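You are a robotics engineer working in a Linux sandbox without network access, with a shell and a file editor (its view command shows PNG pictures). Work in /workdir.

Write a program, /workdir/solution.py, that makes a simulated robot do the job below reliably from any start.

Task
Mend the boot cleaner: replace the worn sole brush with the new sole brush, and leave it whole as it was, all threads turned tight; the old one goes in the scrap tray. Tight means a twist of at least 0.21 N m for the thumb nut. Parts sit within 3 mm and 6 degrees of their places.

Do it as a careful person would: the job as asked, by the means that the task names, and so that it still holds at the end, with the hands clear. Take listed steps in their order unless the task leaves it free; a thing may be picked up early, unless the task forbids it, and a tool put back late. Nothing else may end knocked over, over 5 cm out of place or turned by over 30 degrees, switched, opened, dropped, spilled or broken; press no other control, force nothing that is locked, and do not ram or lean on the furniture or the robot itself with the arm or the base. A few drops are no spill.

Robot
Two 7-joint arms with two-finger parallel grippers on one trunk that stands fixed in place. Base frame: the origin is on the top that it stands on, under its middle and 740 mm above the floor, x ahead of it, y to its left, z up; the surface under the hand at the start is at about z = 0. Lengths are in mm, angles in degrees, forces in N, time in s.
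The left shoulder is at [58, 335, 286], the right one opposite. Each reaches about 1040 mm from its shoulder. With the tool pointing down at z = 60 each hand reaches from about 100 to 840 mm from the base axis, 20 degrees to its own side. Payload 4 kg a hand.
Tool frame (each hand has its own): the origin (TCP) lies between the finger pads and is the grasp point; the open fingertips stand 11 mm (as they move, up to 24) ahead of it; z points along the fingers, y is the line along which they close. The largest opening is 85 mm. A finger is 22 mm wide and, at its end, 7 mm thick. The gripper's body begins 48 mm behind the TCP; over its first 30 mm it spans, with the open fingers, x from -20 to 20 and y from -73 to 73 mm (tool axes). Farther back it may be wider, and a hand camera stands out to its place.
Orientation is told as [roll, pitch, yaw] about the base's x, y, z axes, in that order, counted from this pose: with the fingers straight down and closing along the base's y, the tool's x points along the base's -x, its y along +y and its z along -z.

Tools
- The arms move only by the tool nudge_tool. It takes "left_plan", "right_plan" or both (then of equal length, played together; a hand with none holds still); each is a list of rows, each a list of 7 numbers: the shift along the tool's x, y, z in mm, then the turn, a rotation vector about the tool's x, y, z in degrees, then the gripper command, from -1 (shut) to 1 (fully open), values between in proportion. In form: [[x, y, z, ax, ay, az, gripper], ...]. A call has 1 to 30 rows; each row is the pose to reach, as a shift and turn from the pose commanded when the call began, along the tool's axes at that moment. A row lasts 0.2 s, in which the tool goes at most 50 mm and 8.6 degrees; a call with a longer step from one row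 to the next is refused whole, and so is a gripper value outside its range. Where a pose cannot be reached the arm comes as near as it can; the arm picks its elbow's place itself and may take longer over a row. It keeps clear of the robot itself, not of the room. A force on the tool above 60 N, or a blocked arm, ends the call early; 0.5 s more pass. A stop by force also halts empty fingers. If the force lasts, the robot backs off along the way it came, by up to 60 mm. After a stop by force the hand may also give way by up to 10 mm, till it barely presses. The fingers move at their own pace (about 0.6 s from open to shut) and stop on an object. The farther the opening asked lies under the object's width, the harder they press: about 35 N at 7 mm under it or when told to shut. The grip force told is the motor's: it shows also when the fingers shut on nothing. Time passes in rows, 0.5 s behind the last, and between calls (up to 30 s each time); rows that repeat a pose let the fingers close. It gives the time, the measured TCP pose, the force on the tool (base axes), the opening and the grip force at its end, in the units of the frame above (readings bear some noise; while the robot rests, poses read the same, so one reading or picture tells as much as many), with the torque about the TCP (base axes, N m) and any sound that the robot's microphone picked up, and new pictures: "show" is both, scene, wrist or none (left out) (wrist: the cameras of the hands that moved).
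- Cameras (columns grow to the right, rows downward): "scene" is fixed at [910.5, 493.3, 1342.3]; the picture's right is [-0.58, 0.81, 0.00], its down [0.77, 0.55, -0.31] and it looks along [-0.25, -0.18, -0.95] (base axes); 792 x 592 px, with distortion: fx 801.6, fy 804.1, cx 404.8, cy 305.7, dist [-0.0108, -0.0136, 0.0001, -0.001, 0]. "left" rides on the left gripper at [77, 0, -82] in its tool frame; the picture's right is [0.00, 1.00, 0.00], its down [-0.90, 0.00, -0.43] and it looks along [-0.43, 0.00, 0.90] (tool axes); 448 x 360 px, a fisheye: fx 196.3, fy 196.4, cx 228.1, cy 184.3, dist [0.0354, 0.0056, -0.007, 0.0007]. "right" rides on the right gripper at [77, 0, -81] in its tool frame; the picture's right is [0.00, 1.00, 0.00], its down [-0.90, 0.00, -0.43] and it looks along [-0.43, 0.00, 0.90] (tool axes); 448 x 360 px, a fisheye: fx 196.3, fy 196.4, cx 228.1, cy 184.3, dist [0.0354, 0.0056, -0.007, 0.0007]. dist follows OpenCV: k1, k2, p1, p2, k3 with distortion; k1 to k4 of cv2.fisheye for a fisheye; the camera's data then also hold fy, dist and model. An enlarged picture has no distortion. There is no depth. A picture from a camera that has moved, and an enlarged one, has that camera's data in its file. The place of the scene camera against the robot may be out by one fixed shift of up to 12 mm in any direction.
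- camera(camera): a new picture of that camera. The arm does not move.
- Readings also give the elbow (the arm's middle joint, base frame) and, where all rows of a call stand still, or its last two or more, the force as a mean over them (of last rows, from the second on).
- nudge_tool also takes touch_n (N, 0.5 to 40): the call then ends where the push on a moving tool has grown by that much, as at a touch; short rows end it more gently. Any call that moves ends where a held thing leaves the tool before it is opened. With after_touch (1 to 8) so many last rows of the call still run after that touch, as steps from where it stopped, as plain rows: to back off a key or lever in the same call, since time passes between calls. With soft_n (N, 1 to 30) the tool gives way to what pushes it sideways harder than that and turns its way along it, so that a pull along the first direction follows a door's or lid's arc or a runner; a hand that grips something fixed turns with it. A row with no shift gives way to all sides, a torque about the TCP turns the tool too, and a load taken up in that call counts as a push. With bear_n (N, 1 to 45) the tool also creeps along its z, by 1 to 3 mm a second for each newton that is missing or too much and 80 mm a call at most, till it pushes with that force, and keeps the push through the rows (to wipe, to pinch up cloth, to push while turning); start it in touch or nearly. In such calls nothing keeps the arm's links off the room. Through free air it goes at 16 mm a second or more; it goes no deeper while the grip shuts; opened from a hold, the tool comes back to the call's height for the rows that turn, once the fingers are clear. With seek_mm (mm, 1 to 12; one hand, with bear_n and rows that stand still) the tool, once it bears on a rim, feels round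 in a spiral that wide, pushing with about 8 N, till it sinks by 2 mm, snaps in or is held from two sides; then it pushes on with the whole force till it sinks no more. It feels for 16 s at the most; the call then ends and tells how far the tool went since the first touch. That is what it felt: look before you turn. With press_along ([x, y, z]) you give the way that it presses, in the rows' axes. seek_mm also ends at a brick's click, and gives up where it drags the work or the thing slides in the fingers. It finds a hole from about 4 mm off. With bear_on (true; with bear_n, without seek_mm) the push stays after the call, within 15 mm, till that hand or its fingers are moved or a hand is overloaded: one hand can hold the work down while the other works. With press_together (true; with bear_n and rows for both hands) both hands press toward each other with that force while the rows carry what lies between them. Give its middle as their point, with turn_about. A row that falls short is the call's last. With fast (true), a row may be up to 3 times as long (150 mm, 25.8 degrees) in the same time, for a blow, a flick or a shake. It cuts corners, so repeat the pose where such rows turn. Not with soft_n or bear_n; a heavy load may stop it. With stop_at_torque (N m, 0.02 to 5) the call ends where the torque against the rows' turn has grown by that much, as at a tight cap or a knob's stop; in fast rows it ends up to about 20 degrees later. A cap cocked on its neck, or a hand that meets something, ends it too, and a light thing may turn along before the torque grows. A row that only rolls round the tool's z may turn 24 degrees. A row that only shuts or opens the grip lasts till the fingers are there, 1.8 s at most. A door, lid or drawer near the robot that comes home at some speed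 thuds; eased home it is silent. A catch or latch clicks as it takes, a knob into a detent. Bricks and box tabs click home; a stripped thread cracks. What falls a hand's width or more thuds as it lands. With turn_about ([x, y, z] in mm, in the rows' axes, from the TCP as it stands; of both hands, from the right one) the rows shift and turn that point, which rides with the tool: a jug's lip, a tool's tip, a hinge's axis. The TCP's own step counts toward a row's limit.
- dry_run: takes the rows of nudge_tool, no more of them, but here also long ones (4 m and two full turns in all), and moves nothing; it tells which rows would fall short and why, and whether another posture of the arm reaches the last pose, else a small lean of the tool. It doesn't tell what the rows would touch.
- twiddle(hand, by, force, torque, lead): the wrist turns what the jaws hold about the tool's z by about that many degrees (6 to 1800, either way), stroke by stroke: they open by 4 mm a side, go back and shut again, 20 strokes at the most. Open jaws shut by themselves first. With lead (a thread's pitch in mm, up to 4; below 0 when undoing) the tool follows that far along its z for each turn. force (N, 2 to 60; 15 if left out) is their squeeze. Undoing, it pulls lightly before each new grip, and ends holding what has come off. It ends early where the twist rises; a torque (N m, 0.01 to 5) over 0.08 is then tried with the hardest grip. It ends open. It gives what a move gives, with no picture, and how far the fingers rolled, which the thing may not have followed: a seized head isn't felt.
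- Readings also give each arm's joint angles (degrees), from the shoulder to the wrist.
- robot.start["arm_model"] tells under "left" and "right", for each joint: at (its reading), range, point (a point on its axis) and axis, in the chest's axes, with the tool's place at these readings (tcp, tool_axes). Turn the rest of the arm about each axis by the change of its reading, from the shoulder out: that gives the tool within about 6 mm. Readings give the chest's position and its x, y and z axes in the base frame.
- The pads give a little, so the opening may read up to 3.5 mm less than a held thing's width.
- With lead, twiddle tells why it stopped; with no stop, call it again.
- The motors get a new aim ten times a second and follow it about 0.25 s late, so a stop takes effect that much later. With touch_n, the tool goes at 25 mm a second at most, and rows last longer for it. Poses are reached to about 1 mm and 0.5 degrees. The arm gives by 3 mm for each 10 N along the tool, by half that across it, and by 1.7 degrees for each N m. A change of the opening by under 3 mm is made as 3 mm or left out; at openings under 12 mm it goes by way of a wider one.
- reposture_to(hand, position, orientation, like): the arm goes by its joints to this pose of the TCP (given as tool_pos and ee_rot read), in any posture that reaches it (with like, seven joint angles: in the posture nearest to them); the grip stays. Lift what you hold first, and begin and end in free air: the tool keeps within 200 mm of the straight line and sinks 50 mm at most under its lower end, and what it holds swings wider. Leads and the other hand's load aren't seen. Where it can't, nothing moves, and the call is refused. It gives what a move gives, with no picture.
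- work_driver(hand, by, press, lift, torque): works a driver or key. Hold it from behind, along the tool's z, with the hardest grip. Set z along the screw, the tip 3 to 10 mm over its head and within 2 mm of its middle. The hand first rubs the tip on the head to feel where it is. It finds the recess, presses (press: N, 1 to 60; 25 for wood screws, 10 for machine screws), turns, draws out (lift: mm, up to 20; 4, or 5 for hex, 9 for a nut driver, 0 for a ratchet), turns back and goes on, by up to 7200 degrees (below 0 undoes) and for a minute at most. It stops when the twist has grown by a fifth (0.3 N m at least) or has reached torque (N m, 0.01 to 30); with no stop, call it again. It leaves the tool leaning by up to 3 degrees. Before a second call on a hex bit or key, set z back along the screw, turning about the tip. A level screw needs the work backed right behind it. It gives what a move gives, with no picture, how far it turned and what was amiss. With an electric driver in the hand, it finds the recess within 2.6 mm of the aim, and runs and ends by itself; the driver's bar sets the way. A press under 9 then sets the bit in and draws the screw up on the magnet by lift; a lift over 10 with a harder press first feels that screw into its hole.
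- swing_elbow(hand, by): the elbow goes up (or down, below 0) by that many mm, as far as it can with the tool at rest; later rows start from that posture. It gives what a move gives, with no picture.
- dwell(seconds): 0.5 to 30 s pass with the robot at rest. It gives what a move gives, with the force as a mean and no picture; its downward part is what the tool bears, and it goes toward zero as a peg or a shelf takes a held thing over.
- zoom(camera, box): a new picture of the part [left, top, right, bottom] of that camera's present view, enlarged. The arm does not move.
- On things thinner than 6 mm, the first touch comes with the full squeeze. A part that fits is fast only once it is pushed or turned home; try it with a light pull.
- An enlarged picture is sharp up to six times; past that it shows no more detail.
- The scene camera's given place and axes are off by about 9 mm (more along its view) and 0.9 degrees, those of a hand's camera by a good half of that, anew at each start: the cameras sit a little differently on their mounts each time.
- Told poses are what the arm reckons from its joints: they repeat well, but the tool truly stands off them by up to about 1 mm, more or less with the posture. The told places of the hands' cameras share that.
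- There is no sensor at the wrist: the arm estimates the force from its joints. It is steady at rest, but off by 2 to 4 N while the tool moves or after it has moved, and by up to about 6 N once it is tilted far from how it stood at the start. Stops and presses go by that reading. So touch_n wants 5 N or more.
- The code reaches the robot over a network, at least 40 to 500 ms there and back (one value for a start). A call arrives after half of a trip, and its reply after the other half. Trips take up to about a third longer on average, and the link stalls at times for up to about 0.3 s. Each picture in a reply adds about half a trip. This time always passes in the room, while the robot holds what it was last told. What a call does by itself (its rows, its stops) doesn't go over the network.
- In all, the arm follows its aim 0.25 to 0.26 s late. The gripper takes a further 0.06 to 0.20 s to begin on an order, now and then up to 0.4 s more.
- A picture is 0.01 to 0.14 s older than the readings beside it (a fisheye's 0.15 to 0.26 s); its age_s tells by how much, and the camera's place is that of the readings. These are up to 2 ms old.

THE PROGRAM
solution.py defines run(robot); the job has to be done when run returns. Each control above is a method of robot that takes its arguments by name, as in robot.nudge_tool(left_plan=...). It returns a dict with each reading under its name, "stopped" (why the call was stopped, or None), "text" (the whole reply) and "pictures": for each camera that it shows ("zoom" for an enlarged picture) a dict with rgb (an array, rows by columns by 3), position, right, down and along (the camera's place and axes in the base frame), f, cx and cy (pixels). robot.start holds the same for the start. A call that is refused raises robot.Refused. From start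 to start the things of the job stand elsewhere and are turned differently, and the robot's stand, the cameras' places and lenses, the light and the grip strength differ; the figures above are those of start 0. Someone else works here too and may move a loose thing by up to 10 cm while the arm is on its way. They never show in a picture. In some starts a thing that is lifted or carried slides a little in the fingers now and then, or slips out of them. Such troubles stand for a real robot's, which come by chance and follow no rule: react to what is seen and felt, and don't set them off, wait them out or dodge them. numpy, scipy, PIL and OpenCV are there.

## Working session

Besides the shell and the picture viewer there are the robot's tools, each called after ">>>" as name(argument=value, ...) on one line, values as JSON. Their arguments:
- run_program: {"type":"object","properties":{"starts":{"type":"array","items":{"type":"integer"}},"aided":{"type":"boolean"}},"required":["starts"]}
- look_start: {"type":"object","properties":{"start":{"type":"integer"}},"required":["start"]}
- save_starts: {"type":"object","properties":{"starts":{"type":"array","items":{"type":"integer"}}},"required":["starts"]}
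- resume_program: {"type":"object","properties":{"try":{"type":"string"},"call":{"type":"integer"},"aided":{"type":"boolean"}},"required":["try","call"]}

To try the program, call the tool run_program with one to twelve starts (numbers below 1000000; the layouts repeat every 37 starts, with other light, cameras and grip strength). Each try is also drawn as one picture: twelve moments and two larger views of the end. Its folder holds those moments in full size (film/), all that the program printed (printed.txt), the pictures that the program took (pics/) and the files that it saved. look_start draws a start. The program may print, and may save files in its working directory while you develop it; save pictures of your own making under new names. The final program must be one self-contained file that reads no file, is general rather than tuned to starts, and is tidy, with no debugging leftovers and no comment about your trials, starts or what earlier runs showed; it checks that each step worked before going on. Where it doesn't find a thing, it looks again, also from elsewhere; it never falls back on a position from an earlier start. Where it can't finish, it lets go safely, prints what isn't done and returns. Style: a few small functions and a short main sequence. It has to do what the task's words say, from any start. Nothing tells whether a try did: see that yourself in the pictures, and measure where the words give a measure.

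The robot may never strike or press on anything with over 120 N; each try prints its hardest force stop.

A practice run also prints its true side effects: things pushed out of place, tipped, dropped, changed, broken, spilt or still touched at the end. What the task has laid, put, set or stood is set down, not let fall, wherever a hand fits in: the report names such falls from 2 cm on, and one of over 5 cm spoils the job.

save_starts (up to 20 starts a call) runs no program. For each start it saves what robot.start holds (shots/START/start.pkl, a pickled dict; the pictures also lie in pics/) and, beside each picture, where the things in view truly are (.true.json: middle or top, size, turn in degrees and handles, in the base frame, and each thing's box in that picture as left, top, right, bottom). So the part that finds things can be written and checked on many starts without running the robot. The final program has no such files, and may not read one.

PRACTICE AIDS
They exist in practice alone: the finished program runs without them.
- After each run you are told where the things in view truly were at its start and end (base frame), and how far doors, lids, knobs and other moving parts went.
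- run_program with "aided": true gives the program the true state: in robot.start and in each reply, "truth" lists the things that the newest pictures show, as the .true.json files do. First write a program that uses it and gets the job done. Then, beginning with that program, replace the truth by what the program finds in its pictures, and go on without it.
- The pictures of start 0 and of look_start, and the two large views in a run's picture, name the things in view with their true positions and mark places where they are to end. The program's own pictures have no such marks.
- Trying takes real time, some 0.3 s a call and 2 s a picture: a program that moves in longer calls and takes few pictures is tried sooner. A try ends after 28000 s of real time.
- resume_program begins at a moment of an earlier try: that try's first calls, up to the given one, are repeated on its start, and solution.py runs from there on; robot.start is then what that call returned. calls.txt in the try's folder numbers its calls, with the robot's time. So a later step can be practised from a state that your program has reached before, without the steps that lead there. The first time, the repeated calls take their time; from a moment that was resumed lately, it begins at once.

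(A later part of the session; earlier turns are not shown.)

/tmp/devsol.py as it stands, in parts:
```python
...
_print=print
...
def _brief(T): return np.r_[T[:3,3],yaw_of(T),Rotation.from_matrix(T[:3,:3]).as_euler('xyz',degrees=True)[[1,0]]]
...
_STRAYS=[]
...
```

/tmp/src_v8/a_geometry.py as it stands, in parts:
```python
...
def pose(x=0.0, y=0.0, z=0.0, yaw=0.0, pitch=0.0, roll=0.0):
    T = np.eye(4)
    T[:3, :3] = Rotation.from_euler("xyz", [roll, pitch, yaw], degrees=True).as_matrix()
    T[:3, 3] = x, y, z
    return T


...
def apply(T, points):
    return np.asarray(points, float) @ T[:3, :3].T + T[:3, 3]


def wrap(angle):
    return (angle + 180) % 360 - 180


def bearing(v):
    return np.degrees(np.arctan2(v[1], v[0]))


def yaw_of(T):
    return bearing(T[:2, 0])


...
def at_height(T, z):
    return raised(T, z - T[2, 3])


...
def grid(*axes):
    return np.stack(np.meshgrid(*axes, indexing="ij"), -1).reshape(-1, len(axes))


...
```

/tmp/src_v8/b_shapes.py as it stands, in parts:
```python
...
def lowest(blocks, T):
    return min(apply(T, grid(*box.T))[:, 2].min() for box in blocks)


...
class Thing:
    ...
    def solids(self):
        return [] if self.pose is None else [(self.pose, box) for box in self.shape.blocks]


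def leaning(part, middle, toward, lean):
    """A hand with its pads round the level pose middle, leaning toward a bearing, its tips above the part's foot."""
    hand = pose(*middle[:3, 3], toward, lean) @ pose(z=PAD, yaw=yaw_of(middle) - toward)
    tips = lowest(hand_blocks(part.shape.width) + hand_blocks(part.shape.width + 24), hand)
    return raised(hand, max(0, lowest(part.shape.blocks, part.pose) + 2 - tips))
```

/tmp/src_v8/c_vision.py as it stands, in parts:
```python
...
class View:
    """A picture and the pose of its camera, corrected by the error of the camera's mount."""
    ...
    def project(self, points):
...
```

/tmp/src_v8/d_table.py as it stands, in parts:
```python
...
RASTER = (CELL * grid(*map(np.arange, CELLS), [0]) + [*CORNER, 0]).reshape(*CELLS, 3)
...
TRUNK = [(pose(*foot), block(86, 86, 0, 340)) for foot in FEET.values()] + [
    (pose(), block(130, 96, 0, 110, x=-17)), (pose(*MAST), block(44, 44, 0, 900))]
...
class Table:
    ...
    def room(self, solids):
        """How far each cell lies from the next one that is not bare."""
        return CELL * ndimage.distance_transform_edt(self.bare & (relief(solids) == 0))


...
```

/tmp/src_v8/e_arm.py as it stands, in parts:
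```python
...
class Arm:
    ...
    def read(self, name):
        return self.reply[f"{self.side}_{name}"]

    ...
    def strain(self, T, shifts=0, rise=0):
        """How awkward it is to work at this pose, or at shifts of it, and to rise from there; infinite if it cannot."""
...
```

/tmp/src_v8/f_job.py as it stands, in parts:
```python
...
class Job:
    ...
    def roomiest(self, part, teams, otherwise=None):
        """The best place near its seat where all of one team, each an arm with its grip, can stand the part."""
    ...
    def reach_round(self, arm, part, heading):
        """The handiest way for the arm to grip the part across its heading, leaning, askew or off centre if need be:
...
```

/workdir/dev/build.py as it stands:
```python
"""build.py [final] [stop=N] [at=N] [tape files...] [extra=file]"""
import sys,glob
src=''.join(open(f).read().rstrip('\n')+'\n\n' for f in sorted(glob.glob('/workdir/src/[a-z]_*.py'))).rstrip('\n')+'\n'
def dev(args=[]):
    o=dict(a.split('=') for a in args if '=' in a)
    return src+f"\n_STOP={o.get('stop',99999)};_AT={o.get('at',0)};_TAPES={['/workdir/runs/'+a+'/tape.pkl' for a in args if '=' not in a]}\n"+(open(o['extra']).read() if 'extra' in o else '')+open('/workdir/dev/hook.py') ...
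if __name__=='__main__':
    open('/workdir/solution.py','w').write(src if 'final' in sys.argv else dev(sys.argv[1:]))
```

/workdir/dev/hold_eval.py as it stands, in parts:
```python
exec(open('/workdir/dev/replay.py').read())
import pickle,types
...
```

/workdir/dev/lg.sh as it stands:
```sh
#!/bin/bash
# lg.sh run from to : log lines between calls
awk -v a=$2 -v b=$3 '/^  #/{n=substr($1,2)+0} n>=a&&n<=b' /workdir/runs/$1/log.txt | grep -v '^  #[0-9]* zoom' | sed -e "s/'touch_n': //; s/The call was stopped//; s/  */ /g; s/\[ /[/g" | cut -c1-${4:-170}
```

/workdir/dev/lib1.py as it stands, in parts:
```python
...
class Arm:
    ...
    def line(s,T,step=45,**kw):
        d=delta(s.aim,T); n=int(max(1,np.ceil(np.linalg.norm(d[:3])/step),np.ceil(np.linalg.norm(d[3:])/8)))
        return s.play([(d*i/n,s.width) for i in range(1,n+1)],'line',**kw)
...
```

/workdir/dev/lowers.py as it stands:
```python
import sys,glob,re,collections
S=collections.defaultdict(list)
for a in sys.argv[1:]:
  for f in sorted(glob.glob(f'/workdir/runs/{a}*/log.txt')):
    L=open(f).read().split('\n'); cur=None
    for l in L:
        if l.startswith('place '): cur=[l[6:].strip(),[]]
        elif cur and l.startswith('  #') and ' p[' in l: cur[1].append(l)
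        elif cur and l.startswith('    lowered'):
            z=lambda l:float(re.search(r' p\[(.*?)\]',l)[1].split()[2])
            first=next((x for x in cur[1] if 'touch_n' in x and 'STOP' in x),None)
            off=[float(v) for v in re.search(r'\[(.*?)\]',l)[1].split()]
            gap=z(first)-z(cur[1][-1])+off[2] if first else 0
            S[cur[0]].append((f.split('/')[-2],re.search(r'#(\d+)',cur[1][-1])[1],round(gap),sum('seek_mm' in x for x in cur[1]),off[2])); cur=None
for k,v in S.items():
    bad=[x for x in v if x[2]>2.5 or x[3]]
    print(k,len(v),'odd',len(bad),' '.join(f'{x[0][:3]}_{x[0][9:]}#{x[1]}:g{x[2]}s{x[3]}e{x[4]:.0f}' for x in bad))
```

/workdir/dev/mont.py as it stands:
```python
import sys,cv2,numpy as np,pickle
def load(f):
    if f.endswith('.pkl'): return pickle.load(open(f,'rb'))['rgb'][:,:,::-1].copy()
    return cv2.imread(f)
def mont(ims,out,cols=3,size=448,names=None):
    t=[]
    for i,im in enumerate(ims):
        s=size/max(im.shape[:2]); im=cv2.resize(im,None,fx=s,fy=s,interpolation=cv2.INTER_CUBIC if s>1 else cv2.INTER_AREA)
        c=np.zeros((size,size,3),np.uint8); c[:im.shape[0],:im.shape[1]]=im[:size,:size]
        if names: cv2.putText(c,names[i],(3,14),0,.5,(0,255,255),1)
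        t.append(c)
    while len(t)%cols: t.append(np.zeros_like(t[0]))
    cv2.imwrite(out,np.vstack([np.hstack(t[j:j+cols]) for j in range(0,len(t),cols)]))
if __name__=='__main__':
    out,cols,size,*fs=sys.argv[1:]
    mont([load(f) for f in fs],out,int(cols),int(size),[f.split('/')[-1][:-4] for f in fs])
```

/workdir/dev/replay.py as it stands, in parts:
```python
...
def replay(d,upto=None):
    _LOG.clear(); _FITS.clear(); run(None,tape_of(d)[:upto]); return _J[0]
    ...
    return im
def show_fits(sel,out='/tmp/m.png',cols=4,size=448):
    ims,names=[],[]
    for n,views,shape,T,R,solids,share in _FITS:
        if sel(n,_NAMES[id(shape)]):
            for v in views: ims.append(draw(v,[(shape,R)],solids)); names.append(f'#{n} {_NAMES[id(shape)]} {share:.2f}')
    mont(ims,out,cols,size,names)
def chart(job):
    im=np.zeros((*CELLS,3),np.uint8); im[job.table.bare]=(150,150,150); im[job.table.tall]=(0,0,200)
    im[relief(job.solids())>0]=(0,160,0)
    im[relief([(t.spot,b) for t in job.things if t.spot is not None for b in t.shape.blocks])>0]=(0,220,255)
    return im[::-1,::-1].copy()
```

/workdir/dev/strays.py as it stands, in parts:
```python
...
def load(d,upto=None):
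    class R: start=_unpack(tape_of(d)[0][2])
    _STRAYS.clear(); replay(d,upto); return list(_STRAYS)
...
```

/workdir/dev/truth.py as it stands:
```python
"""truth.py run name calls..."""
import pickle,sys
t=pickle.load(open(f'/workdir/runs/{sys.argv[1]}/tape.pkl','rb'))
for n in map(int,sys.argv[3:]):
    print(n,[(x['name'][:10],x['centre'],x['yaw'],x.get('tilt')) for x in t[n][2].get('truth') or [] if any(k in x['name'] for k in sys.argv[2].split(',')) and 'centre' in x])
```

```bash
cd /workdir; cat dev/hook.py; python3 dev/events.py runs/036_start88 runs/036_start87 runs/036_start81 runs/036_start83 runs/036_start78 | cut -c1-250
```

```text
# ======== development hooks ========
import pickle as _pk, os as _os, sys as _sys, time as _time, traceback as _tb, glob as _glob
np.set_printoptions(precision=1, suppress=True, linewidth=220)
_LOG=[]; _LIVE=[True]
def _log(*a,show=False):
    s=' '.join(map(str,a)); _LOG.append(s)
    if show and _LIVE[0]: _print(s)
_print=print
def print(*a): _log('>>',*a,show=True)
def _brief(T): return np.r_[T[:3,3],yaw_of(T),Rotation.from_matrix(T[:3,:3]).as_euler('xyz',degrees=True)[[1,0]]]
def _pack(r):
    r=dict(r); r['pictures']={k:{**p,'rgb':cv2.imencode('.png',p['rgb'])[1]} for k,p in (r.get('pictures') or {}).items()}; return r
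def _unpack(r):
    r=dict(r); r['pictures']={k:{**p,'rgb':cv2.imdecode(p['rgb'],1)} for k,p in r['pictures'].items()}; return r
def _short(x):
    import re
    x=re.sub(r'stopped in row (\d+) \(\w+ hand\): ',r'STOP\1 ',x); x=re.sub('the force on the tool changed by as much as was asked.*','touch',x)
    return x.replace('; the commanded pose is now the measured one','').replace(' tool went since the first touch','')[:400]
class _End(BaseException): pass
class _Robot:
    def __init__(s,robot,tape):
        s.robot,s.tape,s.rec=robot,tape,[]; s.Refused=robot.Refused if robot else RuntimeError
        s.start=_unpack(tape[0][2]) if tape else robot.start; s.rec.append(('start',{},_pack(s.start))); s.last=s.start; s.truth=[]
        _LIVE[0]=not tape
    def __getattr__(s,name):
        def f(**kw):
            n=len(s.rec)
            if n<len(s.tape):
                if s.tape[n][0]!=name: _log('TAPE MISMATCH',n,name,s.tape[n][0],show=True); raise _End()
                r=_unpack(s.tape[n][2]); s.rec.append(s.tape[n])
            else:
                if s.robot is None or n>_STOP: raise _End()
                _LIVE[0]=True
                r=getattr(s.robot,name)(**kw); s.rec.append((name,kw,_pack(r)))
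            s.last=r if 'time' in r else s.last; s.truth=r.get('truth') or s.truth
            side=kw.get('hand') or ('left' if 'left_plan' in kw else 'right' if 'right_plan' in kw else None)
            if side:
                g=lambda k:np.array(r[f'{side}_{k}']); q=g('joint angles')
                extra=[_short(x) for x in r['text'].split('\n') if not x.startswith(('left_','right_','chest','time')) and 'joints allow' not in x]
                opt={k:v for k,v in kw.items() if 'plan' not in k and k!='hand'}
                _log(f"  #{n} {side[0]} {name if name!='nudge_tool' else len(kw[side+'_plan'])} {opt or ''} t{r['time']} p{g('tool_pos')} r{g('ee_rot')} F{g('ft_force')} Tz{g('torque')[2]} o{g('opening')}/{g('grip_force')} q3,7 {q[2]:.0f},{q[6]:.0f}",extra or '')
            else: _log(f'  #{n} {name} {kw}')
            return r
        return f
_FITS=[]
def _wrap(cls,name,fmt):
    old=getattr(cls,name)
    def f(self,*a,**k):
        _log(f'{name}',fmt(self,*a,**k) if fmt else ''); return old(self,*a,**k)
    f.__name__=name; setattr(cls,name,f)
for _n in ('pick','place','move','take_off','put_on','recover','track_down','fetch','turn_up','sits','locate','hand_over','find'):
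    if hasattr(Job,_n): _wrap(Job,_n,lambda s,*a,**k:' '.join(x.name for x in a if isinstance(x,Thing)))
_NAMES={id(v):k for k,v in list(globals().items()) if isinstance(v,Shape)}
_refine=refine
def refine(views,shape,T,freedom,solids,*a,**k):
    R,share=_refine(views,shape,T,freedom,solids,*a,**k); n=len(_R[0].rec)-1
    _FITS.append((n,views,shape,T,R,solids,share))
    _log(f'    fit#{n} {_NAMES[id(shape)]} {_brief(R)} share {share:.2f}'); return R,share
_calibrate=calibrate
def calibrate(*a):
    m,T,e=_calibrate(*a); _log('    calib',np.round(step_between(np.eye(4),m),2).tolist(),_brief(T),f'{e:.2f}'); return m,T,e
_mh=Job.measure_hold
def _measure_hold(s,*a):
    h=s.arm.hold; r=_mh(s,*a); _log('    hold change',step_between(np.eye(4),s.arm.hold@inv(h)),'now',_brief(s.arm.hold)); return r
Job.measure_hold=_measure_hold
_lo=Job.lower
def _lower(s,hand,*a):
    r=_lo(s,hand,*a); _log('    lowered',s.arm.load.name,'off',step_between(hand,s.arm.pose)); return r
Job.lower=_lower
_rp=resting_pose
def resting_pose(views,shape,place,solids):
    T,o=_rp(views,shape,place,solids); _STRAYS.append((views,shape,place,solids,T,o))
    _log('    rest',apply(T,shape.corners.mean(0)),'tilt',round(tilt_of(T)),'yaw',round(yaw_of(T)),'xz',T[2,0].round(1),f'overlap {o:.2f}','| true',[(x['centre'],x.get('tilt'),x['yaw']) for x in _R[0].truth if x['name']==('thumb nut' if shape is NUT else 'side brush') and norm(np.array(x['centre'][:2])-place[:2])<70]); return T,o
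_STRAYS=[]
_R=[None]; _J=[None]; _init=Job.__init__
def _ji(s,r): _init(s,r); _J[0]=s
Job.__init__=_ji
_run=run
def run(robot,tape=None):
    if tape is None:
        tape=[]
        if robot.start['time']>0:
            for f in _TAPES:
                t=_pk.load(open(f,'rb'))
                k=[i for i,x in enumerate(t) if abs(x[2].get('time',0)-robot.start['time'])<.3 and np.allclose(x[2]['left_tool_pos']+x[2]['right_tool_pos'],robot.start['left_tool_pos']+robot.start['right_tool_pos'],atol=1.5)]
                if k: tape=t[:(_AT if _AT else k[0])+1]; break
            else: _print('no tape'); return
    r=_R[0]=_Robot(robot,tape); t0=_time.process_time()
    try: _run(r)
    except _End: pass
    except Exception: _log(_tb.format_exc(),show=True)
    finally:
        _log(f'calls {len(r.rec)-1} time {r.last["time"]} cpu {_time.process_time()-t0:.0f}',show=True)
        if robot is not None:
            _pk.dump(r.rec,open('tape.pkl','wb')); open('log.txt','w').write('\n'.join(_LOG)+'\n')
036_start88 102 LOST thumb nut [449. -75. 142.   0.] [ 523. -162.   22.    0.] t 376.2 stopped in row 11 (right hand): the held thing left the tool; the commanded pose is now th
036_start88 123 slide thumb nut [  1.   0. -21.   0.] [  1.   0. -21.   4.] z 37 
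036_start88 126 LOST thumb nut [ 575. -263.    9.    4.] [ 575. -263.    8.    0.] t 433.8 
036_start88 134 slide side brush [ 10.   0. -28.   0.] [ 10.   0. -33.   2.] z 168 
036_start88 195 MOVED new sole brush [ 913. -217.   20.    0.] [ 922. -216.   26.   16.] t 597.5 
036_start88 196 MOVED new sole brush [ 922. -216.   26.   16.] [ 923. -217.   20.    0.] t 599.4 
036_start88 202 MOVED new sole brush [ 923. -217.   20.    0.] [ 932. -216.   25.   15.] t 617.3 
036_start88 203 MOVED new sole brush [ 932. -216.   25.   15.] [ 932. -216.   20.    0.] t 619.2 
036_start88 209 MOVED new sole brush [ 932. -216.   20.    0.] [ 942. -215.   25.   14.] t 636.3 
036_start88 210 MOVED new sole brush [ 942. -215.   25.   14.] [ 945. -215.   20.    0.] t 638.1 
036_start88 216 MOVED new sole brush [ 945. -215.   20.    0.] [ 956. -214.   25.   14.] t 655.8 
036_start88 217 MOVED new sole brush [ 956. -214.   25.   14.] [ 953. -214.   20.    0.] t 657.7 
036_start88 223 MOVED new sole brush [ 953. -214.   20.    0.] [ 963. -214.   25.   13.] t 675.8 
036_start88 224 MOVED new sole brush [ 963. -214.   25.   13.] [ 957. -213.   20.    0.] t 677.6 
036_start88 230 MOVED new sole brush [ 957. -213.   20.    0.] [ 968. -213.   25.   14.] t 695.5 
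036_start88 231 MOVED new sole brush [ 968. -213.   25.   14.] [ 964. -212.   20.    0.] t 697.5 
036_start88 237 MOVED new sole brush [ 964. -212.   20.    0.] [ 975. -212.   25.   13.] t 715.0 
036_start88 238 MOVED new sole brush [ 975. -212.   25.   13.] [ 973. -212.   20.    0.] t 716.7 
036_start87 145 slide side brush [-12.   0. -28.   0.] [-12.   0. -32.   2.] z 169 
036_start87 205 LOST new sole brush [253. 225.  34.   0.] [249. 224.  20.   0.] t 595.0 stopped in row 5 (right hand): the held thing left the tool; the commanded pose is now the
036_start87 244 slide keeper frame [  0.  -0. -14.   0.] [ -0.  -0. -18.   0.] z 144 
036_start87 263 LOST side brush [95. -1. 45.  0.] [88. -2. 34. 29.] t 722.0 stopped in row 3 (left hand): the held thing left the tool; the commanded pose is now the 
036_start81 219 MOVED new sole brush [182. 249.  20.   0.] [208. 294.  20.   0.] t 572.3 
036_start81 231 MOVED new sole brush [206. 294.  20.   0.] [206. 294.  26.   0.] t 594.2 
036_start81 232 MOVED new sole brush [206. 294.  26.   0.] [206. 293.  33.   0.] t 595.1 
036_start81 233 MOVED new sole brush [206. 293.  33.   0.] [470. 155. 155.   1.] t 599.9 
036_start81 234 MOVED new sole brush [470. 155. 155.   1.] [535.  82. 155.   1.] t 602.2 
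036_start81 236 MOVED new sole brush [535.  82. 155.   1.] [526.  80. 155.   1.] t 603.7 
036_start81 237 MOVED new sole brush [526.  80. 155.   1.] [504.  77.  85.  36.] t 608.9 
036_start81 238 MOVED new sole brush [504.  77.  85.  36.] [504.  79.  80.  37.] t 611.3 stopped in row 9 (right hand): the force on the tool changed by as much as was asked; the 
036_start81 239 MOVED new sole brush [504.  79.  80.  37.] [500.  78.  72.  29.] t 612.4 
036_start83 152 slide side brush [ 10.   0. -28.   0.] [  9.  -0. -30.   4.] z 173 
036_start83 155 slide side brush [  9.  -0. -30.   4.] [  9.   0. -30.   1.] z 66 
036_start83 229 slide keeper frame [  0.   0. -14.   2.] [ -0.  -0. -13.  17.] z 104 stopped in row 2 (right hand): it sank and bears again, or i
036_start83 238 MOVED boot cleaner base [209.  38.  62.   0.] [315. -76.  62.   0.] t 702.7 
036_start83 238 LOST keeper frame [218.  37. 103.  17.] [325. -89. 100.  19.] t 702.7 
036_start83 238 MOVED new sole brush [210.  38.  34.   0.] [315. -75.  34.   0.] t 702.7 
036_start78 253 MOVED side brush [  28. -144.   38.    0.] [ -1. -99.  38.   0.] t 658.4 
```

```bash
cd /workdir; grep -n "fetch\|reach_round" runs/036_start88/log.txt | head; grep -n "fetch" runs/025_start14/log.txt | head; ls runs/036_start88 runs/036_start88/film
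```

```text
286:fetch new sole brush
298:fetch new sole brush
310:fetch new sole brush
322:fetch new sole brush
334:fetch new sole brush
346:fetch new sole brush
358:fetch new sole brush
370:fetch new sole brush
255:fetch new sole brush
runs/036_start88:
calls.txt
film
film.png
log.txt
pics
printed.txt
solution.py
tape.pkl

runs/036_start88/film:
00_0s.png
01_38s.png
02_66s.png
03_105s.png
04_148s.png
05_191s.png
06_240s.png
07_300s.png
08_383s.png
09_483s.png
10_599s.png
11_727s.png
```

```bash
cd /workdir; sed -n 280,300p runs/036_start88/log.txt | cut -c1-260; echo; sed -n 250,275p runs/025_start14/log.txt | cut -c1-260; python3 dev/truth.py 036_start88 new 190 193 194 195 196; grep -n -A22 "def reach_round" runs/025_start14/solution.py
```

```text
    fit#190 TRAY [ 397.7 -296.9    0.    -1.9    0.     0. ] share 1.00
move new sole brush base
locate new sole brush
  #191 r 16  t586.2 p[ 768.8 -238.8   99.6] r[   0.1    0.1 -172.8] F[-1.2 -0.7  1.6] Tz-0.08 o67.9/0.0 q3,7 1,0 
  #192 zoom {'camera': 'right', 'box': [56, 0, 351, 85]}
    fit#192 NEW_BRUSH [ 913.3 -218.7    0.    87.1    0.     0. ] share 0.83
fetch new sole brush
  #193 r 18  t592.6 p[ 907.1 -219.2   86.1] r[ 25.9   4.5 -91.9] F[1.3 0.3 0.4] Tz-0.17 o73.9/0.0 q3,7 -7,78 
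  #194 r 2 {'touch_n': 6.0} t595.5 p[ 907.1 -219.    36.2] r[ 25.9   4.5 -92. ] F[1.8 0.1 1.3] Tz-0.17 o73.9/0.1 q3,7 -7,77 
  #195 r 1  t597.5 p[ 911.  -218.8   50.7] r[ 26.4   4.6 -91.9] F[ 1.4  0.2 10.2] Tz-0.1 o42.5/20.6 q3,7 -7,78 
>> the fingers missed the new sole brush; trying again
  #196 r 1  t599.4 p[ 910.8 -218.8   50.2] r[ 26.3   4.6 -91.9] F[ 1.7 -0.2 -0.1] Tz-0.22 o68.4/0.1 q3,7 -7,78 
  #197 r 1 {'touch_n': 15} t601.4 p[ 907.5 -219.    66.6] r[ 25.8   4.5 -91.9] F[1.4 0.2 0.1] Tz-0.04 o68.4/0.1 q3,7 -7,78 
move new sole brush base
locate new sole brush
  #198 r 18  t605.9 p[ 769.1 -237.1   99.9] r[   0.1   -0.1 -172.5] F[-1.1 -0.1  0.1] Tz-0.05 o68.4/0.1 q3,7 0,0 
  #199 zoom {'camera': 'right', 'box': [56, 0, 352, 87]}
    fit#199 NEW_BRUSH [ 923.2 -218.2    0.    85.3    0.     0. ] share 0.85
fetch new sole brush
  #200 r 18  t612.3 p[ 917.3 -218.6   87.1] r[ 27.2   5.6 -93.7] F[ 1.5  0.1 -0.3] Tz-0.05 o74.4/0.1 q3,7 -7,76 
  #201 r 2 {'touch_n': 6.0} t615.2 p[ 916.9 -218.7   37.6] r[ 27.1   5.6 -93.2] F[ 1.2 -0.5  1. ] Tz0.05 o74.4/0.2 q3,7 -7,76 

move new sole brush base
locate new sole brush
  #177 r 16  t504.3 p[ 770.3 -240.7   99.7] r[   0.2   -0.1 -172.9] F[0.6 1.9 2.6] Tz0.18 o68.4/0.0 q3,7 21,3 
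  #178 zoom {'camera': 'right', 'box': [97, 0, 353, 96]}
    fit#178 NEW_BRUSH [ 914.2 -219.4    0.    87.     0.     0. ] share 0.94
fetch new sole brush
shift new sole brush
  #179 r 18  t509.9 p[ 909.1 -221.3   86.5] r[ 25.7   4.2 -92.2] F[0.9 1.4 1.4] Tz0.01 o74.5/0.0 q3,7 12,82 
  #180 r 2 {'touch_n': 6.0} t512.5 p[ 909.3 -221.5   36.5] r[ 25.7   4.2 -92.2] F[0.1 2.4 2.4] Tz0.05 o74.5/0.0 q3,7 11,82 
  #181 r 1  t513.8 p[ 910.5 -221.1   43.5] r[ 25.9   4.2 -92.2] F[-1.1  0.7  7.3] Tz-0.02 o49.9/34.8 q3,7 11,82 
  #182 r 21  t518.7 p[729.   -9.3 340.7] r[ 25.7   4.1 -95.4] F[0.  0.2 2. ] Tz0.27 o42.0/19.9 q3,7 19,58 
  #183 r 21  t523.6 p[361.3  83.2 339.3] r[  25.7    4.4 -100.6] F[1.8 2.6 2.3] Tz-0.21 o42.0/19.9 q3,7 27,12 
  #184 r 21  t528.5 p[181.7  -3.9  51.4] r[  26.1    4.1 -104.2] F[2.  1.7 8. ] Tz0.13 o42.0/20.8 q3,7 23,-45 
  #185 r 21 {'touch_n': 6.0} t529.8 p[181.4  -3.6  51.4] r[  26.1    4.1 -104.2] F[-0.5  1.   3.9] Tz0.12 o42.0/20.7 q3,7 23,-45 ['STOP3 touch']
  #186 r 1  t531.1 p[180.8  -2.6  51.2] r[  25.8    4.5 -104.2] F[-0.4  2.3  3.1] Tz0.04 o68.4/0.0 q3,7 23,-45 
  #187 r 1 {'touch_n': 15} t532.9 p[180.4  -2.7  81.6] r[  25.7    4.5 -104.2] F[-1.4  2.6 -0.1] Tz0.14 o68.4/0.1 q3,7 22,-43 
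locate base
  #188 r 21  t537.8 p[ 529.4 -102.4  180.7] r[  0.2   0.  160.8] F[0.  0.4 1.9] Tz0.28 o68.4/0.0 q3,7 30,-30 
  #189 r 2  t538.9 p[ 529.3 -102.2  180.8] r[  0.1   0.  160.8] F[0.  0.4 1.9] Tz0.28 o68.4/0.1 q3,7 30,-30 
  #190 zoom {'camera': 'right', 'box': [126, 12, 332, 294]}
    fit#190 BASE [ 542.1 -107.8    0.   -19.2    0.     0. ] share 0.89
pick new sole brush
locate new sole brush
  #191 r 19  t544.1 p[182.5 -18.3 153.3] r[   0.4   -0.2 -105.1] F[0.3 3.4 3.2] Tz0.15 o74.5/0.0 q3,7 5,8 
  #192 zoom {'camera': 'right', 'box': [187, 69, 267, 240]}
    fit#192 NEW_BRUSH [190.4  -0.4   0.   72.5   0.    0. ] share 1.00
190 [('new sole b', [913.0, -217.0, 20.0], 88.0, 0)]
193 [('new sole b', [913.0, -217.0, 20.0], 88.0, 0)]
194 [('new sole b', [913.0, -217.0, 20.0], 88.0, 0)]
195 [('new sole b', [922.0, -216.0, 26.0], 87.0, 16)]
196 [('new sole b', [923.0, -217.0, 20.0], 86.0, 0)]
```

```bash
cd /workdir; bash dev/lg.sh 036_start83 217 238 230; python3 dev/truth.py 036_start83 keeper,base 225 227 228 229 230 231 232; python3 dev/lowers.py 029 030 036 | cut -c1-1200
```

```text
 #217 r 11 t610.1 p[324.3 -90.4 155.1] r[-0.1 -0.2 -164.9] F[0.1 3.8 2.1] Tz-0.09 o85.3/0.0 q3,7 46,-3 
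 fit#218 FRAME [324. -89.4 0. 15. 0. 0. ] share 0.91
 #219 r 9 t613.2 p[323.2 -89.7 50.4] r[-0.1 -0.2 -164.9] F[-0.8 0.9 3.1] Tz-0.09 o85.3/0.0 q3,7 34,11 
 #220 r 1 {6.0} t615.1 p[323.3 -89.7 25.3] r[-0.1 -0.3 -165. ] F[1. -0.7 2.2] Tz0.0 o85.3/0.0 q3,7 30,14 
 #221 r 1 t616.7 p[323.2 -89.8 25.7] r[-0.2 -0.3 -165. ] F[0.4 -0.1 3.4] Tz-0.07 o72.9/34.5 q3,7 30,14 
 fit#222 FRAME [325.3 -90.8 1.1 14.9 0. 0. ] share 1.00
 fit#222 FRAME [325.3 -90.8 1.1 14.9 0. 0. ] share 1.00
 fit#222 FRAME [325.4 -90.8 1.4 14.9 0.3 -0. ] share 1.00
 hold change [-1. 1.6 0.3 0. 0. -0.2] now [-1. 1.6 -24.7 179.8 0. 0. ]
 #223 r 4 {7} t619.1 p[323.2 -89.1 32. ] r[-0.1 -0.3 -164.9] F[1.1 1.4 -1.9] Tz-0.18 o72.5/33.8 q3,7 31,13 
 #224 r 1 {12} t620.2 p[323.3 -89.6 39.5] r[-0.1 -0.2 -165. ] F[1.1 1.1 -1.3] Tz-0.24 o72.5/34.2 q3,7 32,12 
place keeper frame base
 #225 r 17 t624.4 p[209.1 41.3 162.6] r[0. 0.1 -159.7] F[1.7 1.2 -1.1] Tz-0.04 o72.5/34.1 q3,7 43,-25 
 fit#226 FRAME [211.4 40.4 138.1 19.8 0. 0. ] share 0.95
 fit#226 FRAME [211.4 40.4 138.1 19.8 0. 0. ] share 0.96
 fit#226 FRAME [211.4 40.4 138.1 19.8 -0.1 0. ] share 0.96
 hold change [-0.2 0.1 0.2 -0. 0. -0.3] now [-1.2 1.7 -24.5 179.5 0. 0. ]
 #227 r 2 t626.5 p[209.2 41.3 162.5] r[0. 0.1 -159.7] F[1.7 1.1 -1.1] Tz-0.04 o72.5/33.9 q3,7 43,-25 
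 #228 r 3 {6.0} t628.3 p[209.2 40.3 146.7] r[0. 0.1 -159.6] F[2.9 2. 0.7] Tz0.01 o72.5/33.8 q3,7 42,-24 ['STOP1 touch']
 #229 r 2 {'bear_n': 10, 'seek_mm': 4} t638.4 p[217.7 45.3 116.8] r[0.5 -8.2 -159.3] F[1.8 2. -0.2] Tz-0.05 o72.0/33.8 q3,7 36,-17 ['the right: [8.4, 4.0, -26.8]', 'STOP2 it sank and bears again, or is held from two sides']
 #230 r 2 {6.0} t639.7 p[217.6 45.4 116.8] r[0.5 -8. -159.3] F[3.3 2.4 -3. ] Tz-0.14 o72.0/34.0 q3,7 35,-17 ['STOP1 touch']
 #231 r 2 {'bear_n': 10, 'seek_mm': 4} t657.1 p[218.3 45.3 115.5] r[0.9 -9.7 -159.3] F[7.1 7. 4.7] Tz0.27 o72.0/34.2 q3,7 32,-18 ['the right: [0.5, -0.2, -1.3]']
 #232 r 2 {6.0} t658.4 p[218.3 45.3 115.5] r[0.9 -9.6 -159.3] F[1. 1.6 -0.6] Tz-0.02 o72.0/33.9 q3,7 32,-18 ['STOP1 touch']
 #233 r 2 {'bear_n': 10, 'seek_mm': 4} t675.8 p[218.1 45.6 115. ] r[2.1 -9.9 -159. ] F[2.7 3.9 10.2] Tz-0.08 o72.0/33.9 q3,7 29,-21 ['the right: [-0.1, 0.3, -0.5]']
 #234 r 2 {6.0} t677.0 p[218.2 45.6 115. ] r[2. -9.8 -159. ] F[2.2 5.3 -0.6] Tz0.01 o72.0/33.8 q3,7 29,-21 ['STOP1 touch']
 #235 r 2 {'bear_n': 10, 'seek_mm': 4} t694.5 p[219.4 41.6 114.8] r[1. -8.8 -156.8] F[2.3 1.5 9.5] Tz-0.5 o72.0/34.0 q3,7 26,-20 ['the right: [1.3, -3.9, -0.4]']
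 #236 r 2 {6.0} t695.8 p[219.4 41.6 114.9] r[1. -8.7 -156.7] F[3.1 3.6 -1.3] Tz-0.33 o72.0/33.9 q3,7 26,-20 ['STOP1 touch']
 lowered keeper frame off [-10.3 3.5 60.6 1.2 -8.7 2.7]
 #237 r 1 {15} t697.2 p[219. 38.4 114.7] r[1.2 -8.6 -155.9] F[2.6 -1.1 0. ] Tz-0.13 o72.0/34.2 q3,7 26,-20 ['STOP1 touch']
>> the keeper frame did not come down on its place; trying again
move keeper frame base
place keeper frame
 #238 r 21 t702.7 p[329. -85.3 80.4] r[-1.9 0.1 -165. ] F[-3. -5. 45.3] Tz-0.56 o77.9/30.9 q3,7 28,1 
>> the right arm did not get where it was sent; trying again
move keeper frame base
place keeper frame
225 [('boot clean', [210.0, 40.0, 62.0], 22.0, 0), ('keeper fra', [209.0, 41.0, 149.0], 22.0, 0)]
227 [('boot clean', [210.0, 40.0, 62.0], 22.0, 0), ('keeper fra', [209.0, 41.0, 149.0], 22.0, 0)]
228 [('boot clean', [210.0, 40.0, 62.0], 22.0, 0), ('keeper fra', [209.0, 40.0, 133.0], 21.0, 2)]
229 [('boot clean', [210.0, 40.0, 62.0], 22.0, 0), ('keeper fra', [216.0, 45.0, 104.0], 21.0, 17)]
230 [('boot clean', [210.0, 40.0, 62.0], 22.0, 0), ('keeper fra', [216.0, 45.0, 104.0], 21.0, 17)]
231 [('boot clean', [210.0, 40.0, 62.0], 22.0, 0), ('keeper fra', [216.0, 44.0, 103.0], 20.0, 17)]
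232 [('boot clean', [210.0, 40.0, 62.0], 22.0, 0), ('keeper fra', [216.0, 44.0, 103.0], 20.0, 17)]
thumb nut 40 odd 0 
side brush 40 odd 1 036_86#120:g3s0e3
keeper frame 22 odd 1 036_81#171:g19s0e19
worn sole brush scrap tray 20 odd 0 
new sole brush base 19 odd 11 029_1#225:g5s1e0 029_26#203:g5s2e0 029_3#206:g5s1e1 029_5#200:g5s1e-0 029_8#243:g5s1e1 036_76#208:g2s1e-0 036_80#204:g4s1e-1 036_83#209:g6s1e1 036_86#200:g4s1e-1 036_87#225:g3s1e1 036_89#199:g6s1e1
keeper frame base 19 odd 9 029_11#209:g78s2e-0 029_26#224:g80s1e-0 029_3#227:g80s1e0 029_5#221:g78s1e-0 036_74#249:g84s4e22 036_74#274:g81s1e2 036_76#230:g79s1e0 036_80#240:g76s1e-2 036_83#236:g92s4e61
side brush base 32 odd 29 029_1#273:g88s2e-1 029_1#298:g74s1e-2 029_11#235:g76s1e1 029_11#258:g89s1e-0 029_19#263:g91s2e1 029_19#291:g90s2e-0 029_20#233:g75s1e-0 029_20#257:g89s1e-0 029_26#251:g90s1e0 029_26#279:g76s1e1 029_3#258:g75s1e-1 029_3#286:g89s1e-0 029_5#248:g89s1e-0 029_8#297:g89s2e-0 029_8#328:g90s1e1 036_74#302:g90s2e1 036_74#327:g77s1e1 036_76#252:g75s1e0 036_76#276:g74s1e-1 036_78#351:g89s2e-1 036_80#284:g74s1e-1 036_84#278:g5s0e-0 036_84#304:g75s1e-0 036_86#244:g3s0e-1 036_86#279:g89s1e-1 036_89#241:g75s1e-1 036_89#266:g76s1e1 036_90#262:g91s2e1 036_90#290:g90s2e1
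thumb nut base 32 odd 10 029_1#369:g6s1e-1 029_11#281:g5s1e-1 029_11#326:g7s1e0 029_19#313:g5s1e-0 029_3#309:g3s1e-2 029_5#291:g5s1e-1 036_74#363:g7s1e1 036_78#373:g3s1e-2 036_80#311:g6s1e-0 036_89#288:g7s1e-0
worn sole brush 1 odd 0 
new sole brush 1 odd 0 
```

```bash
cd /workdir; tail -42 runs/036_start87/log.txt | grep -v zoom | cut -c1-200; cat > /tmp/t1.py <<'E'
exec(open('/workdir/dev/replay.py').read())
job=replay('036_start87')
p=[s for s in job.sides if s.astray][0]
for arm in job.arms:
    c,m,h=job.reach_round(arm,p,bearing(p.pose[:2,2])); _print(arm.side,c,_brief(h))
ims=[cv2.resize(chart(job),None,fx=2,fy=2,interpolation=cv2.INTER_NEAREST)]+[v.lens['rgb'][:,:,::-1].copy() for v in _STRAYS[-1][0]]
mont(ims,'/tmp/m.png',4,448,['chart','a','b','c'])
E
python3 /tmp/t1.py
```

```text
    fit#253 FRAME [203.8 -31.1  30.   80.3   0.    0. ] share 1.00
move side brush base
locate base
  #254 l 9  t701.9 p[ 185.8 -129.2  180.8] r[ 0.1  0.3 80.5] F[ 0.6 -1.7  0.9] Tz-0.21 o85.1/0.2 q3,7 -24,13 
    fit#255 BASE [203.5 -28.8   0.   80.4   0.    0. ] share 0.97
pick side brush
locate side brush
  #256 l 20  t707.7 p[103.7  -0.1 135.3] r[   0.2   -0.1 -179.8] F[ 1.9 -1.4 -0.5] Tz0.06 o74.4/0.2 q3,7 -1,-83 
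    fit#257 SIDE_BRUSH [107.2  -1.8   0.  179.8   0.    0. ] share 0.89
  #258 l 8  t710.8 p[106.2  -2.1 105.5] r[  0.2  -0.1 179.7] F[ 1.2 -0.8 -0.6] Tz-0.06 o74.4/0.2 q3,7 -1,-82 
  #259 l 1 {'touch_n': 6.0} t713.2 p[105.9  -2.2  66.2] r[  0.1  -0.1 179.7] F[0.9 0.2 0.4] Tz0.16 o74.4/0.0 q3,7 -1,-82 
  #260 l 1  t714.6 p[105.9  -2.4  66.3] r[  0.2  -0.1 179.7] F[1.1 0.2 0.6] Tz0.11 o49.9/41.2 q3,7 -1,-82 
    fit#261 SIDE_BRUSH [106.5  -3.5  -0.7 179.6   0.    0. ] share 0.88
    fit#261 SIDE_BRUSH [106.5  -3.5  -0.7 179.7   0.    0. ] share 0.88
    fit#261 SIDE_BRUSH [106.5  -3.5  -0.6 179.7  -0.1   0. ] share 0.87
    hold change [ 0.4  0.8 -1.2 -0.  -0.  -0.1] now [  0.4   0.8 -67.2  -0.1   0.    0. ]
  #262 l 4 {'touch_n': 7} t717.0 p[106.7  -1.2  74.2] r[  0.2  -0.1 179.7] F[ 0.3  0.5 -0.5] Tz-0.19 o49.9/40.2 q3,7 -1,-82 
  #263 l 3 {'touch_n': 12} t722.0 p[107.  -1. 182.] r[  0.2  -0.1 179.7] F[ 0.1  0.4 -0.4] Tz-0.17 o38.5/0.0 q3,7 -2,-82 ['STOP3 the held thing left the tool']
>> the side brush slipped from the fingers; trying again
  #264 l 1  t723.5 p[107.  -1. 182.] r[  0.2  -0.1 179.7] F[ 0.2  0.3 -0.5] Tz-0.14 o68.4/0.0 q3,7 -2,-82 
  #265 l 1 {'touch_n': 15} t725.5 p[107.   -0.5 212. ] r[  0.2  -0.1 179.7] F[-0.2  0.4 -0.1] Tz-0.02 o68.4/0.1 q3,7 -2,-82 
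recover side brush
track_down side brush
  #266 l 17  t729.8 p[106.3  -1.9 339.7] r[-0.1  0.1 98.4] F[ 0.4 -0.7 -0.4] Tz-0.11 o68.4/0.0 q3,7 -10,-1 
  #267 camera {'camera': 'left'}
  #268 l 21  t735.7 p[ 60.   14.3 476.7] r[  0.   -0.2 -12.8] F[ 1.3 -0.4  0. ] Tz0.05 o68.4/0.2 q3,7 -22,102 
  #269 l 3  t737.2 p[ 60.1  14.2 476.6] r[  0.   -0.2 -12.7] F[ 1.3 -0.4  0. ] Tz0.06 o68.4/0.0 q3,7 -22,102 
  #271 l 21  t742.8 p[103.7 -34.  350. ] r[ 0.  -0.1 97. ] F[0.5 0.5 0.1] Tz-0.01 o68.4/0.0 q3,7 -10,-2 
  #272 l 5  t744.6 p[103.7 -33.8 222. ] r[ 0.  0. 97.] F[-0.9  0.3  1.1] Tz-0.08 o68.4/0.1 q3,7 -7,-2 
  #274 l 21  t750.2 p[134.4  22.4 190.9] r[   0.     0.1 -153. ] F[ 1.3 -1.6  0.6] Tz0.02 o68.4/0.0 q3,7 7,-102 
    rest [99.9 -0.4 38. ] tilt 179 yaw 7 xz 0.0 overlap 0.76 | true [([88.0, -2.0, 34.0], 29, -171.0)]
turn_up side brush
fetch side brush
>> Stopped: the side brush cannot be handled where it lies. Not done: put in the side brush, put in the side brush, put on the thumb nut, put on the thumb nut.
  #276 l 2 {'touch_n': 15} t755.6 p[134.4  23.2 250.7] r[   0.     0.1 -153. ] F[ 2.1 -1.1  0.4] Tz-0.09 o68.4/0.1 q3,7 6,-102 
calls 276 time 755.6 cpu 23
left 13.548325308401092 [ 100.2   -0.4   37.5 -172.7    0.     0. ]
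right 11.369023480529266 [ 100.2   -0.4   37.5 -172.7    0.     0. ]
```

View /tmp/m.png

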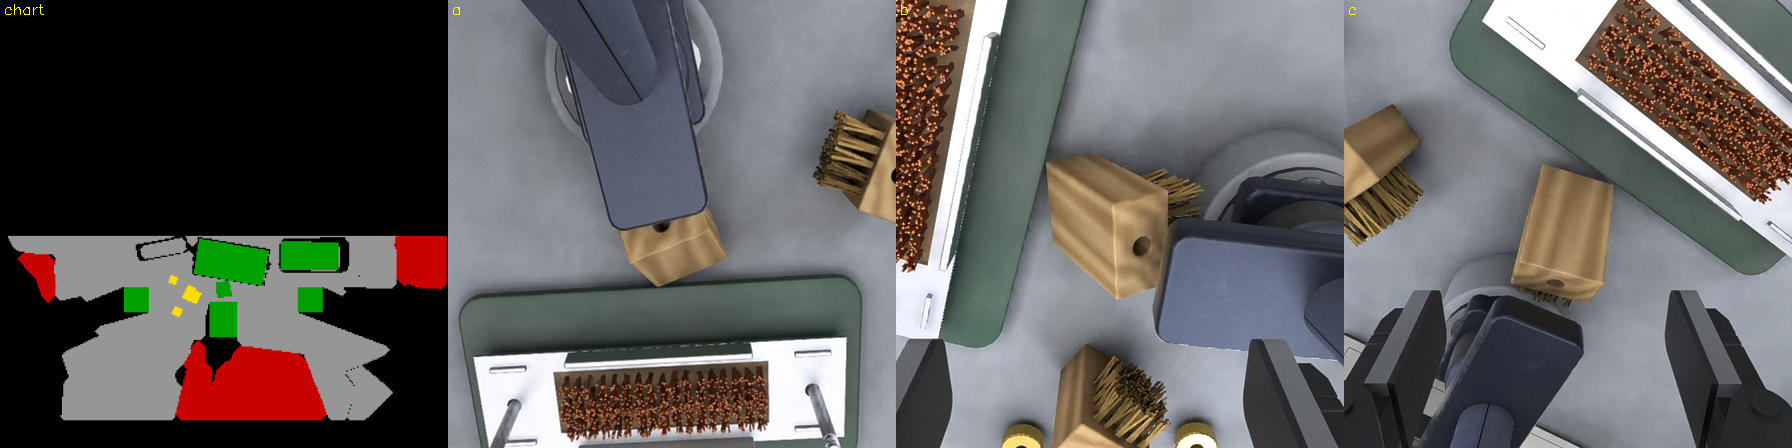

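```bash
cd /workdir; cat > /tmp/t1.py <<'E'
exec(open('/workdir/dev/replay.py').read())
job=replay('036_start87')
ims=[]
for v in _STRAYS[-1][0]:
    im=v.lens['rgb'][:,:,::-1].copy()
    for T,box in TRUNK[2:3]:
        C=apply(T,grid(*box.T)); U=v.project(C)
        for i in range(8):
            for j in range(i):
                if bin(i^j).count('1')==1: cv2.line(im,tuple(U[i].astype(int)),tuple(U[j].astype(int)),(0,255,255),1)
    ims.append(im); _print(v.pose[:3,3])
pickle.dump([(v.lens,v.pose,v.solids) for v in _STRAYS[-1][0]],open('/tmp/v87.pkl','wb'))
mont(ims,'/tmp/m.png',3,448,['a','b','c'])
E
python3 /tmp/t1.py
```

```text
[-18.8  35.3 563.6]
[ 111.4 -116.6  309.9]
[210.4  56.9 278.5]
```

View /tmp/m.png

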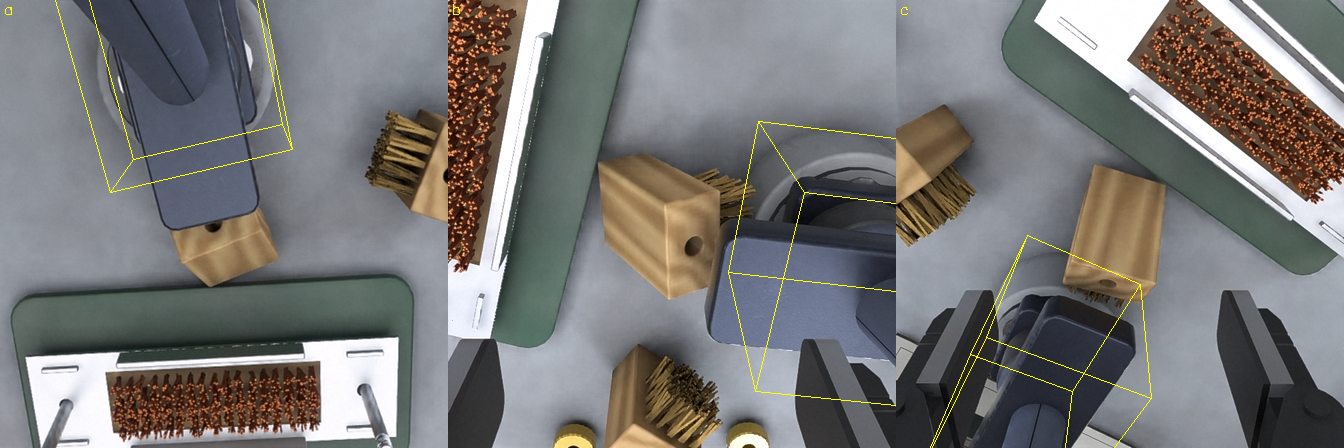

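```bash
cd /workdir; cat > /tmp/t1.py <<'E'
exec(open('/workdir/dev/replay.py').read())
V=[]
for l,p,s in pickle.load(open('/tmp/v87.pkl','rb')):
    v=View(l); v.pose=p; V.append(v)
for U in ([(162,232),(275,232),(147,310)],[(262,211),(254,342),(239,341)]):
    f=least_squares(lambda x:np.concatenate([v.project(x[None])[0]-u for v,u in zip(V,U)]),[50,0,130]); _print(f.x,f.fun)
E
python3 /tmp/t1.py
```

```text
[68.4 -8.5 80.5] [ 34.5 -29.1   2.4  13.2  62.2   2. ]
[ 80.9   7.8 125. ] [-32.5  26.1  -3.1 -13.2 -51.4  -0.2]
```

```bash
cd /workdir; sed -i 's/(147,310)\]/(239,341)]/; s/(254,342),(239,341)/(254,342),(147,310)/' /tmp/t1.py; python3 /tmp/t1.py
```

```text
[ 74.8 -25.5 103.5] [ 4.6 -1.7  0.1 -1.1  3.2  1.7]
[ 75.1  27.3 106.7] [ 1.5 -0.9  0.7  1.2  3.  -0.4]
```

```bash
cd /workdir; cat > /tmp/t1.py <<'E'
exec(open('/workdir/dev/replay.py').read())
job=replay('036_start87')
part=[s for s in job.sides if s.astray][0]
F=RASTER[job.table.firm]; _print('firm',F.min(0),F.max(0))
heading=bearing(part.pose[:2,2])
for ang in (80,70,60):
  for arm in job.arms:
    cost,middle,hand=job.reach_round(arm,part,heading)
    toward = min(yaw_of(middle), yaw_of(middle) + 180, key=lambda yaw: abs(wrap(yaw - heading)))
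    foot = at_height(middle, lowest(part.shape.blocks, part.pose))
    grips = [inv(foot) @ T for T in (hand, *(leaning(part, middle, toward, lean) for lean in (ang/2,-ang/2)))]
    places=RASTER[job.table.firm & (job.table.room(job.solids(part))>30)]
    ok=np.array([[np.isfinite(arm.strain(pose(yaw=y)@g,places[:,:2])) for g in grips] for y in range(0,360,15)])
    _print(ang,arm.side,len(places),ok.all(1).sum(), job.roomiest(part,[[(arm,g) for g in grips]]) is not None)
im=chart(job); im[job.table.firm[::-1,::-1]&(im.sum(2)==450)]=(230,230,230)
mont([cv2.resize(im,None,fx=2,fy=2,interpolation=cv2.INTER_NEAREST),cv2.imread('runs/036_start87/film/11_'+[f for f in __import__('os').listdir('runs/036_start87/film') if f.startswith('11_')][0][3:])],'/tmp/m.png',2,680,['chart','end'])
E
python3 /tmp/t1.py
```

```text
firm [ -30. -390.    0.] [270. 325.   0.]
80 left 1815 0 False
80 right 1815 0 False
70 left 1815 0 False
70 right 1815 32 False
60 left 1815 0 False
60 right 1815 241 False
```

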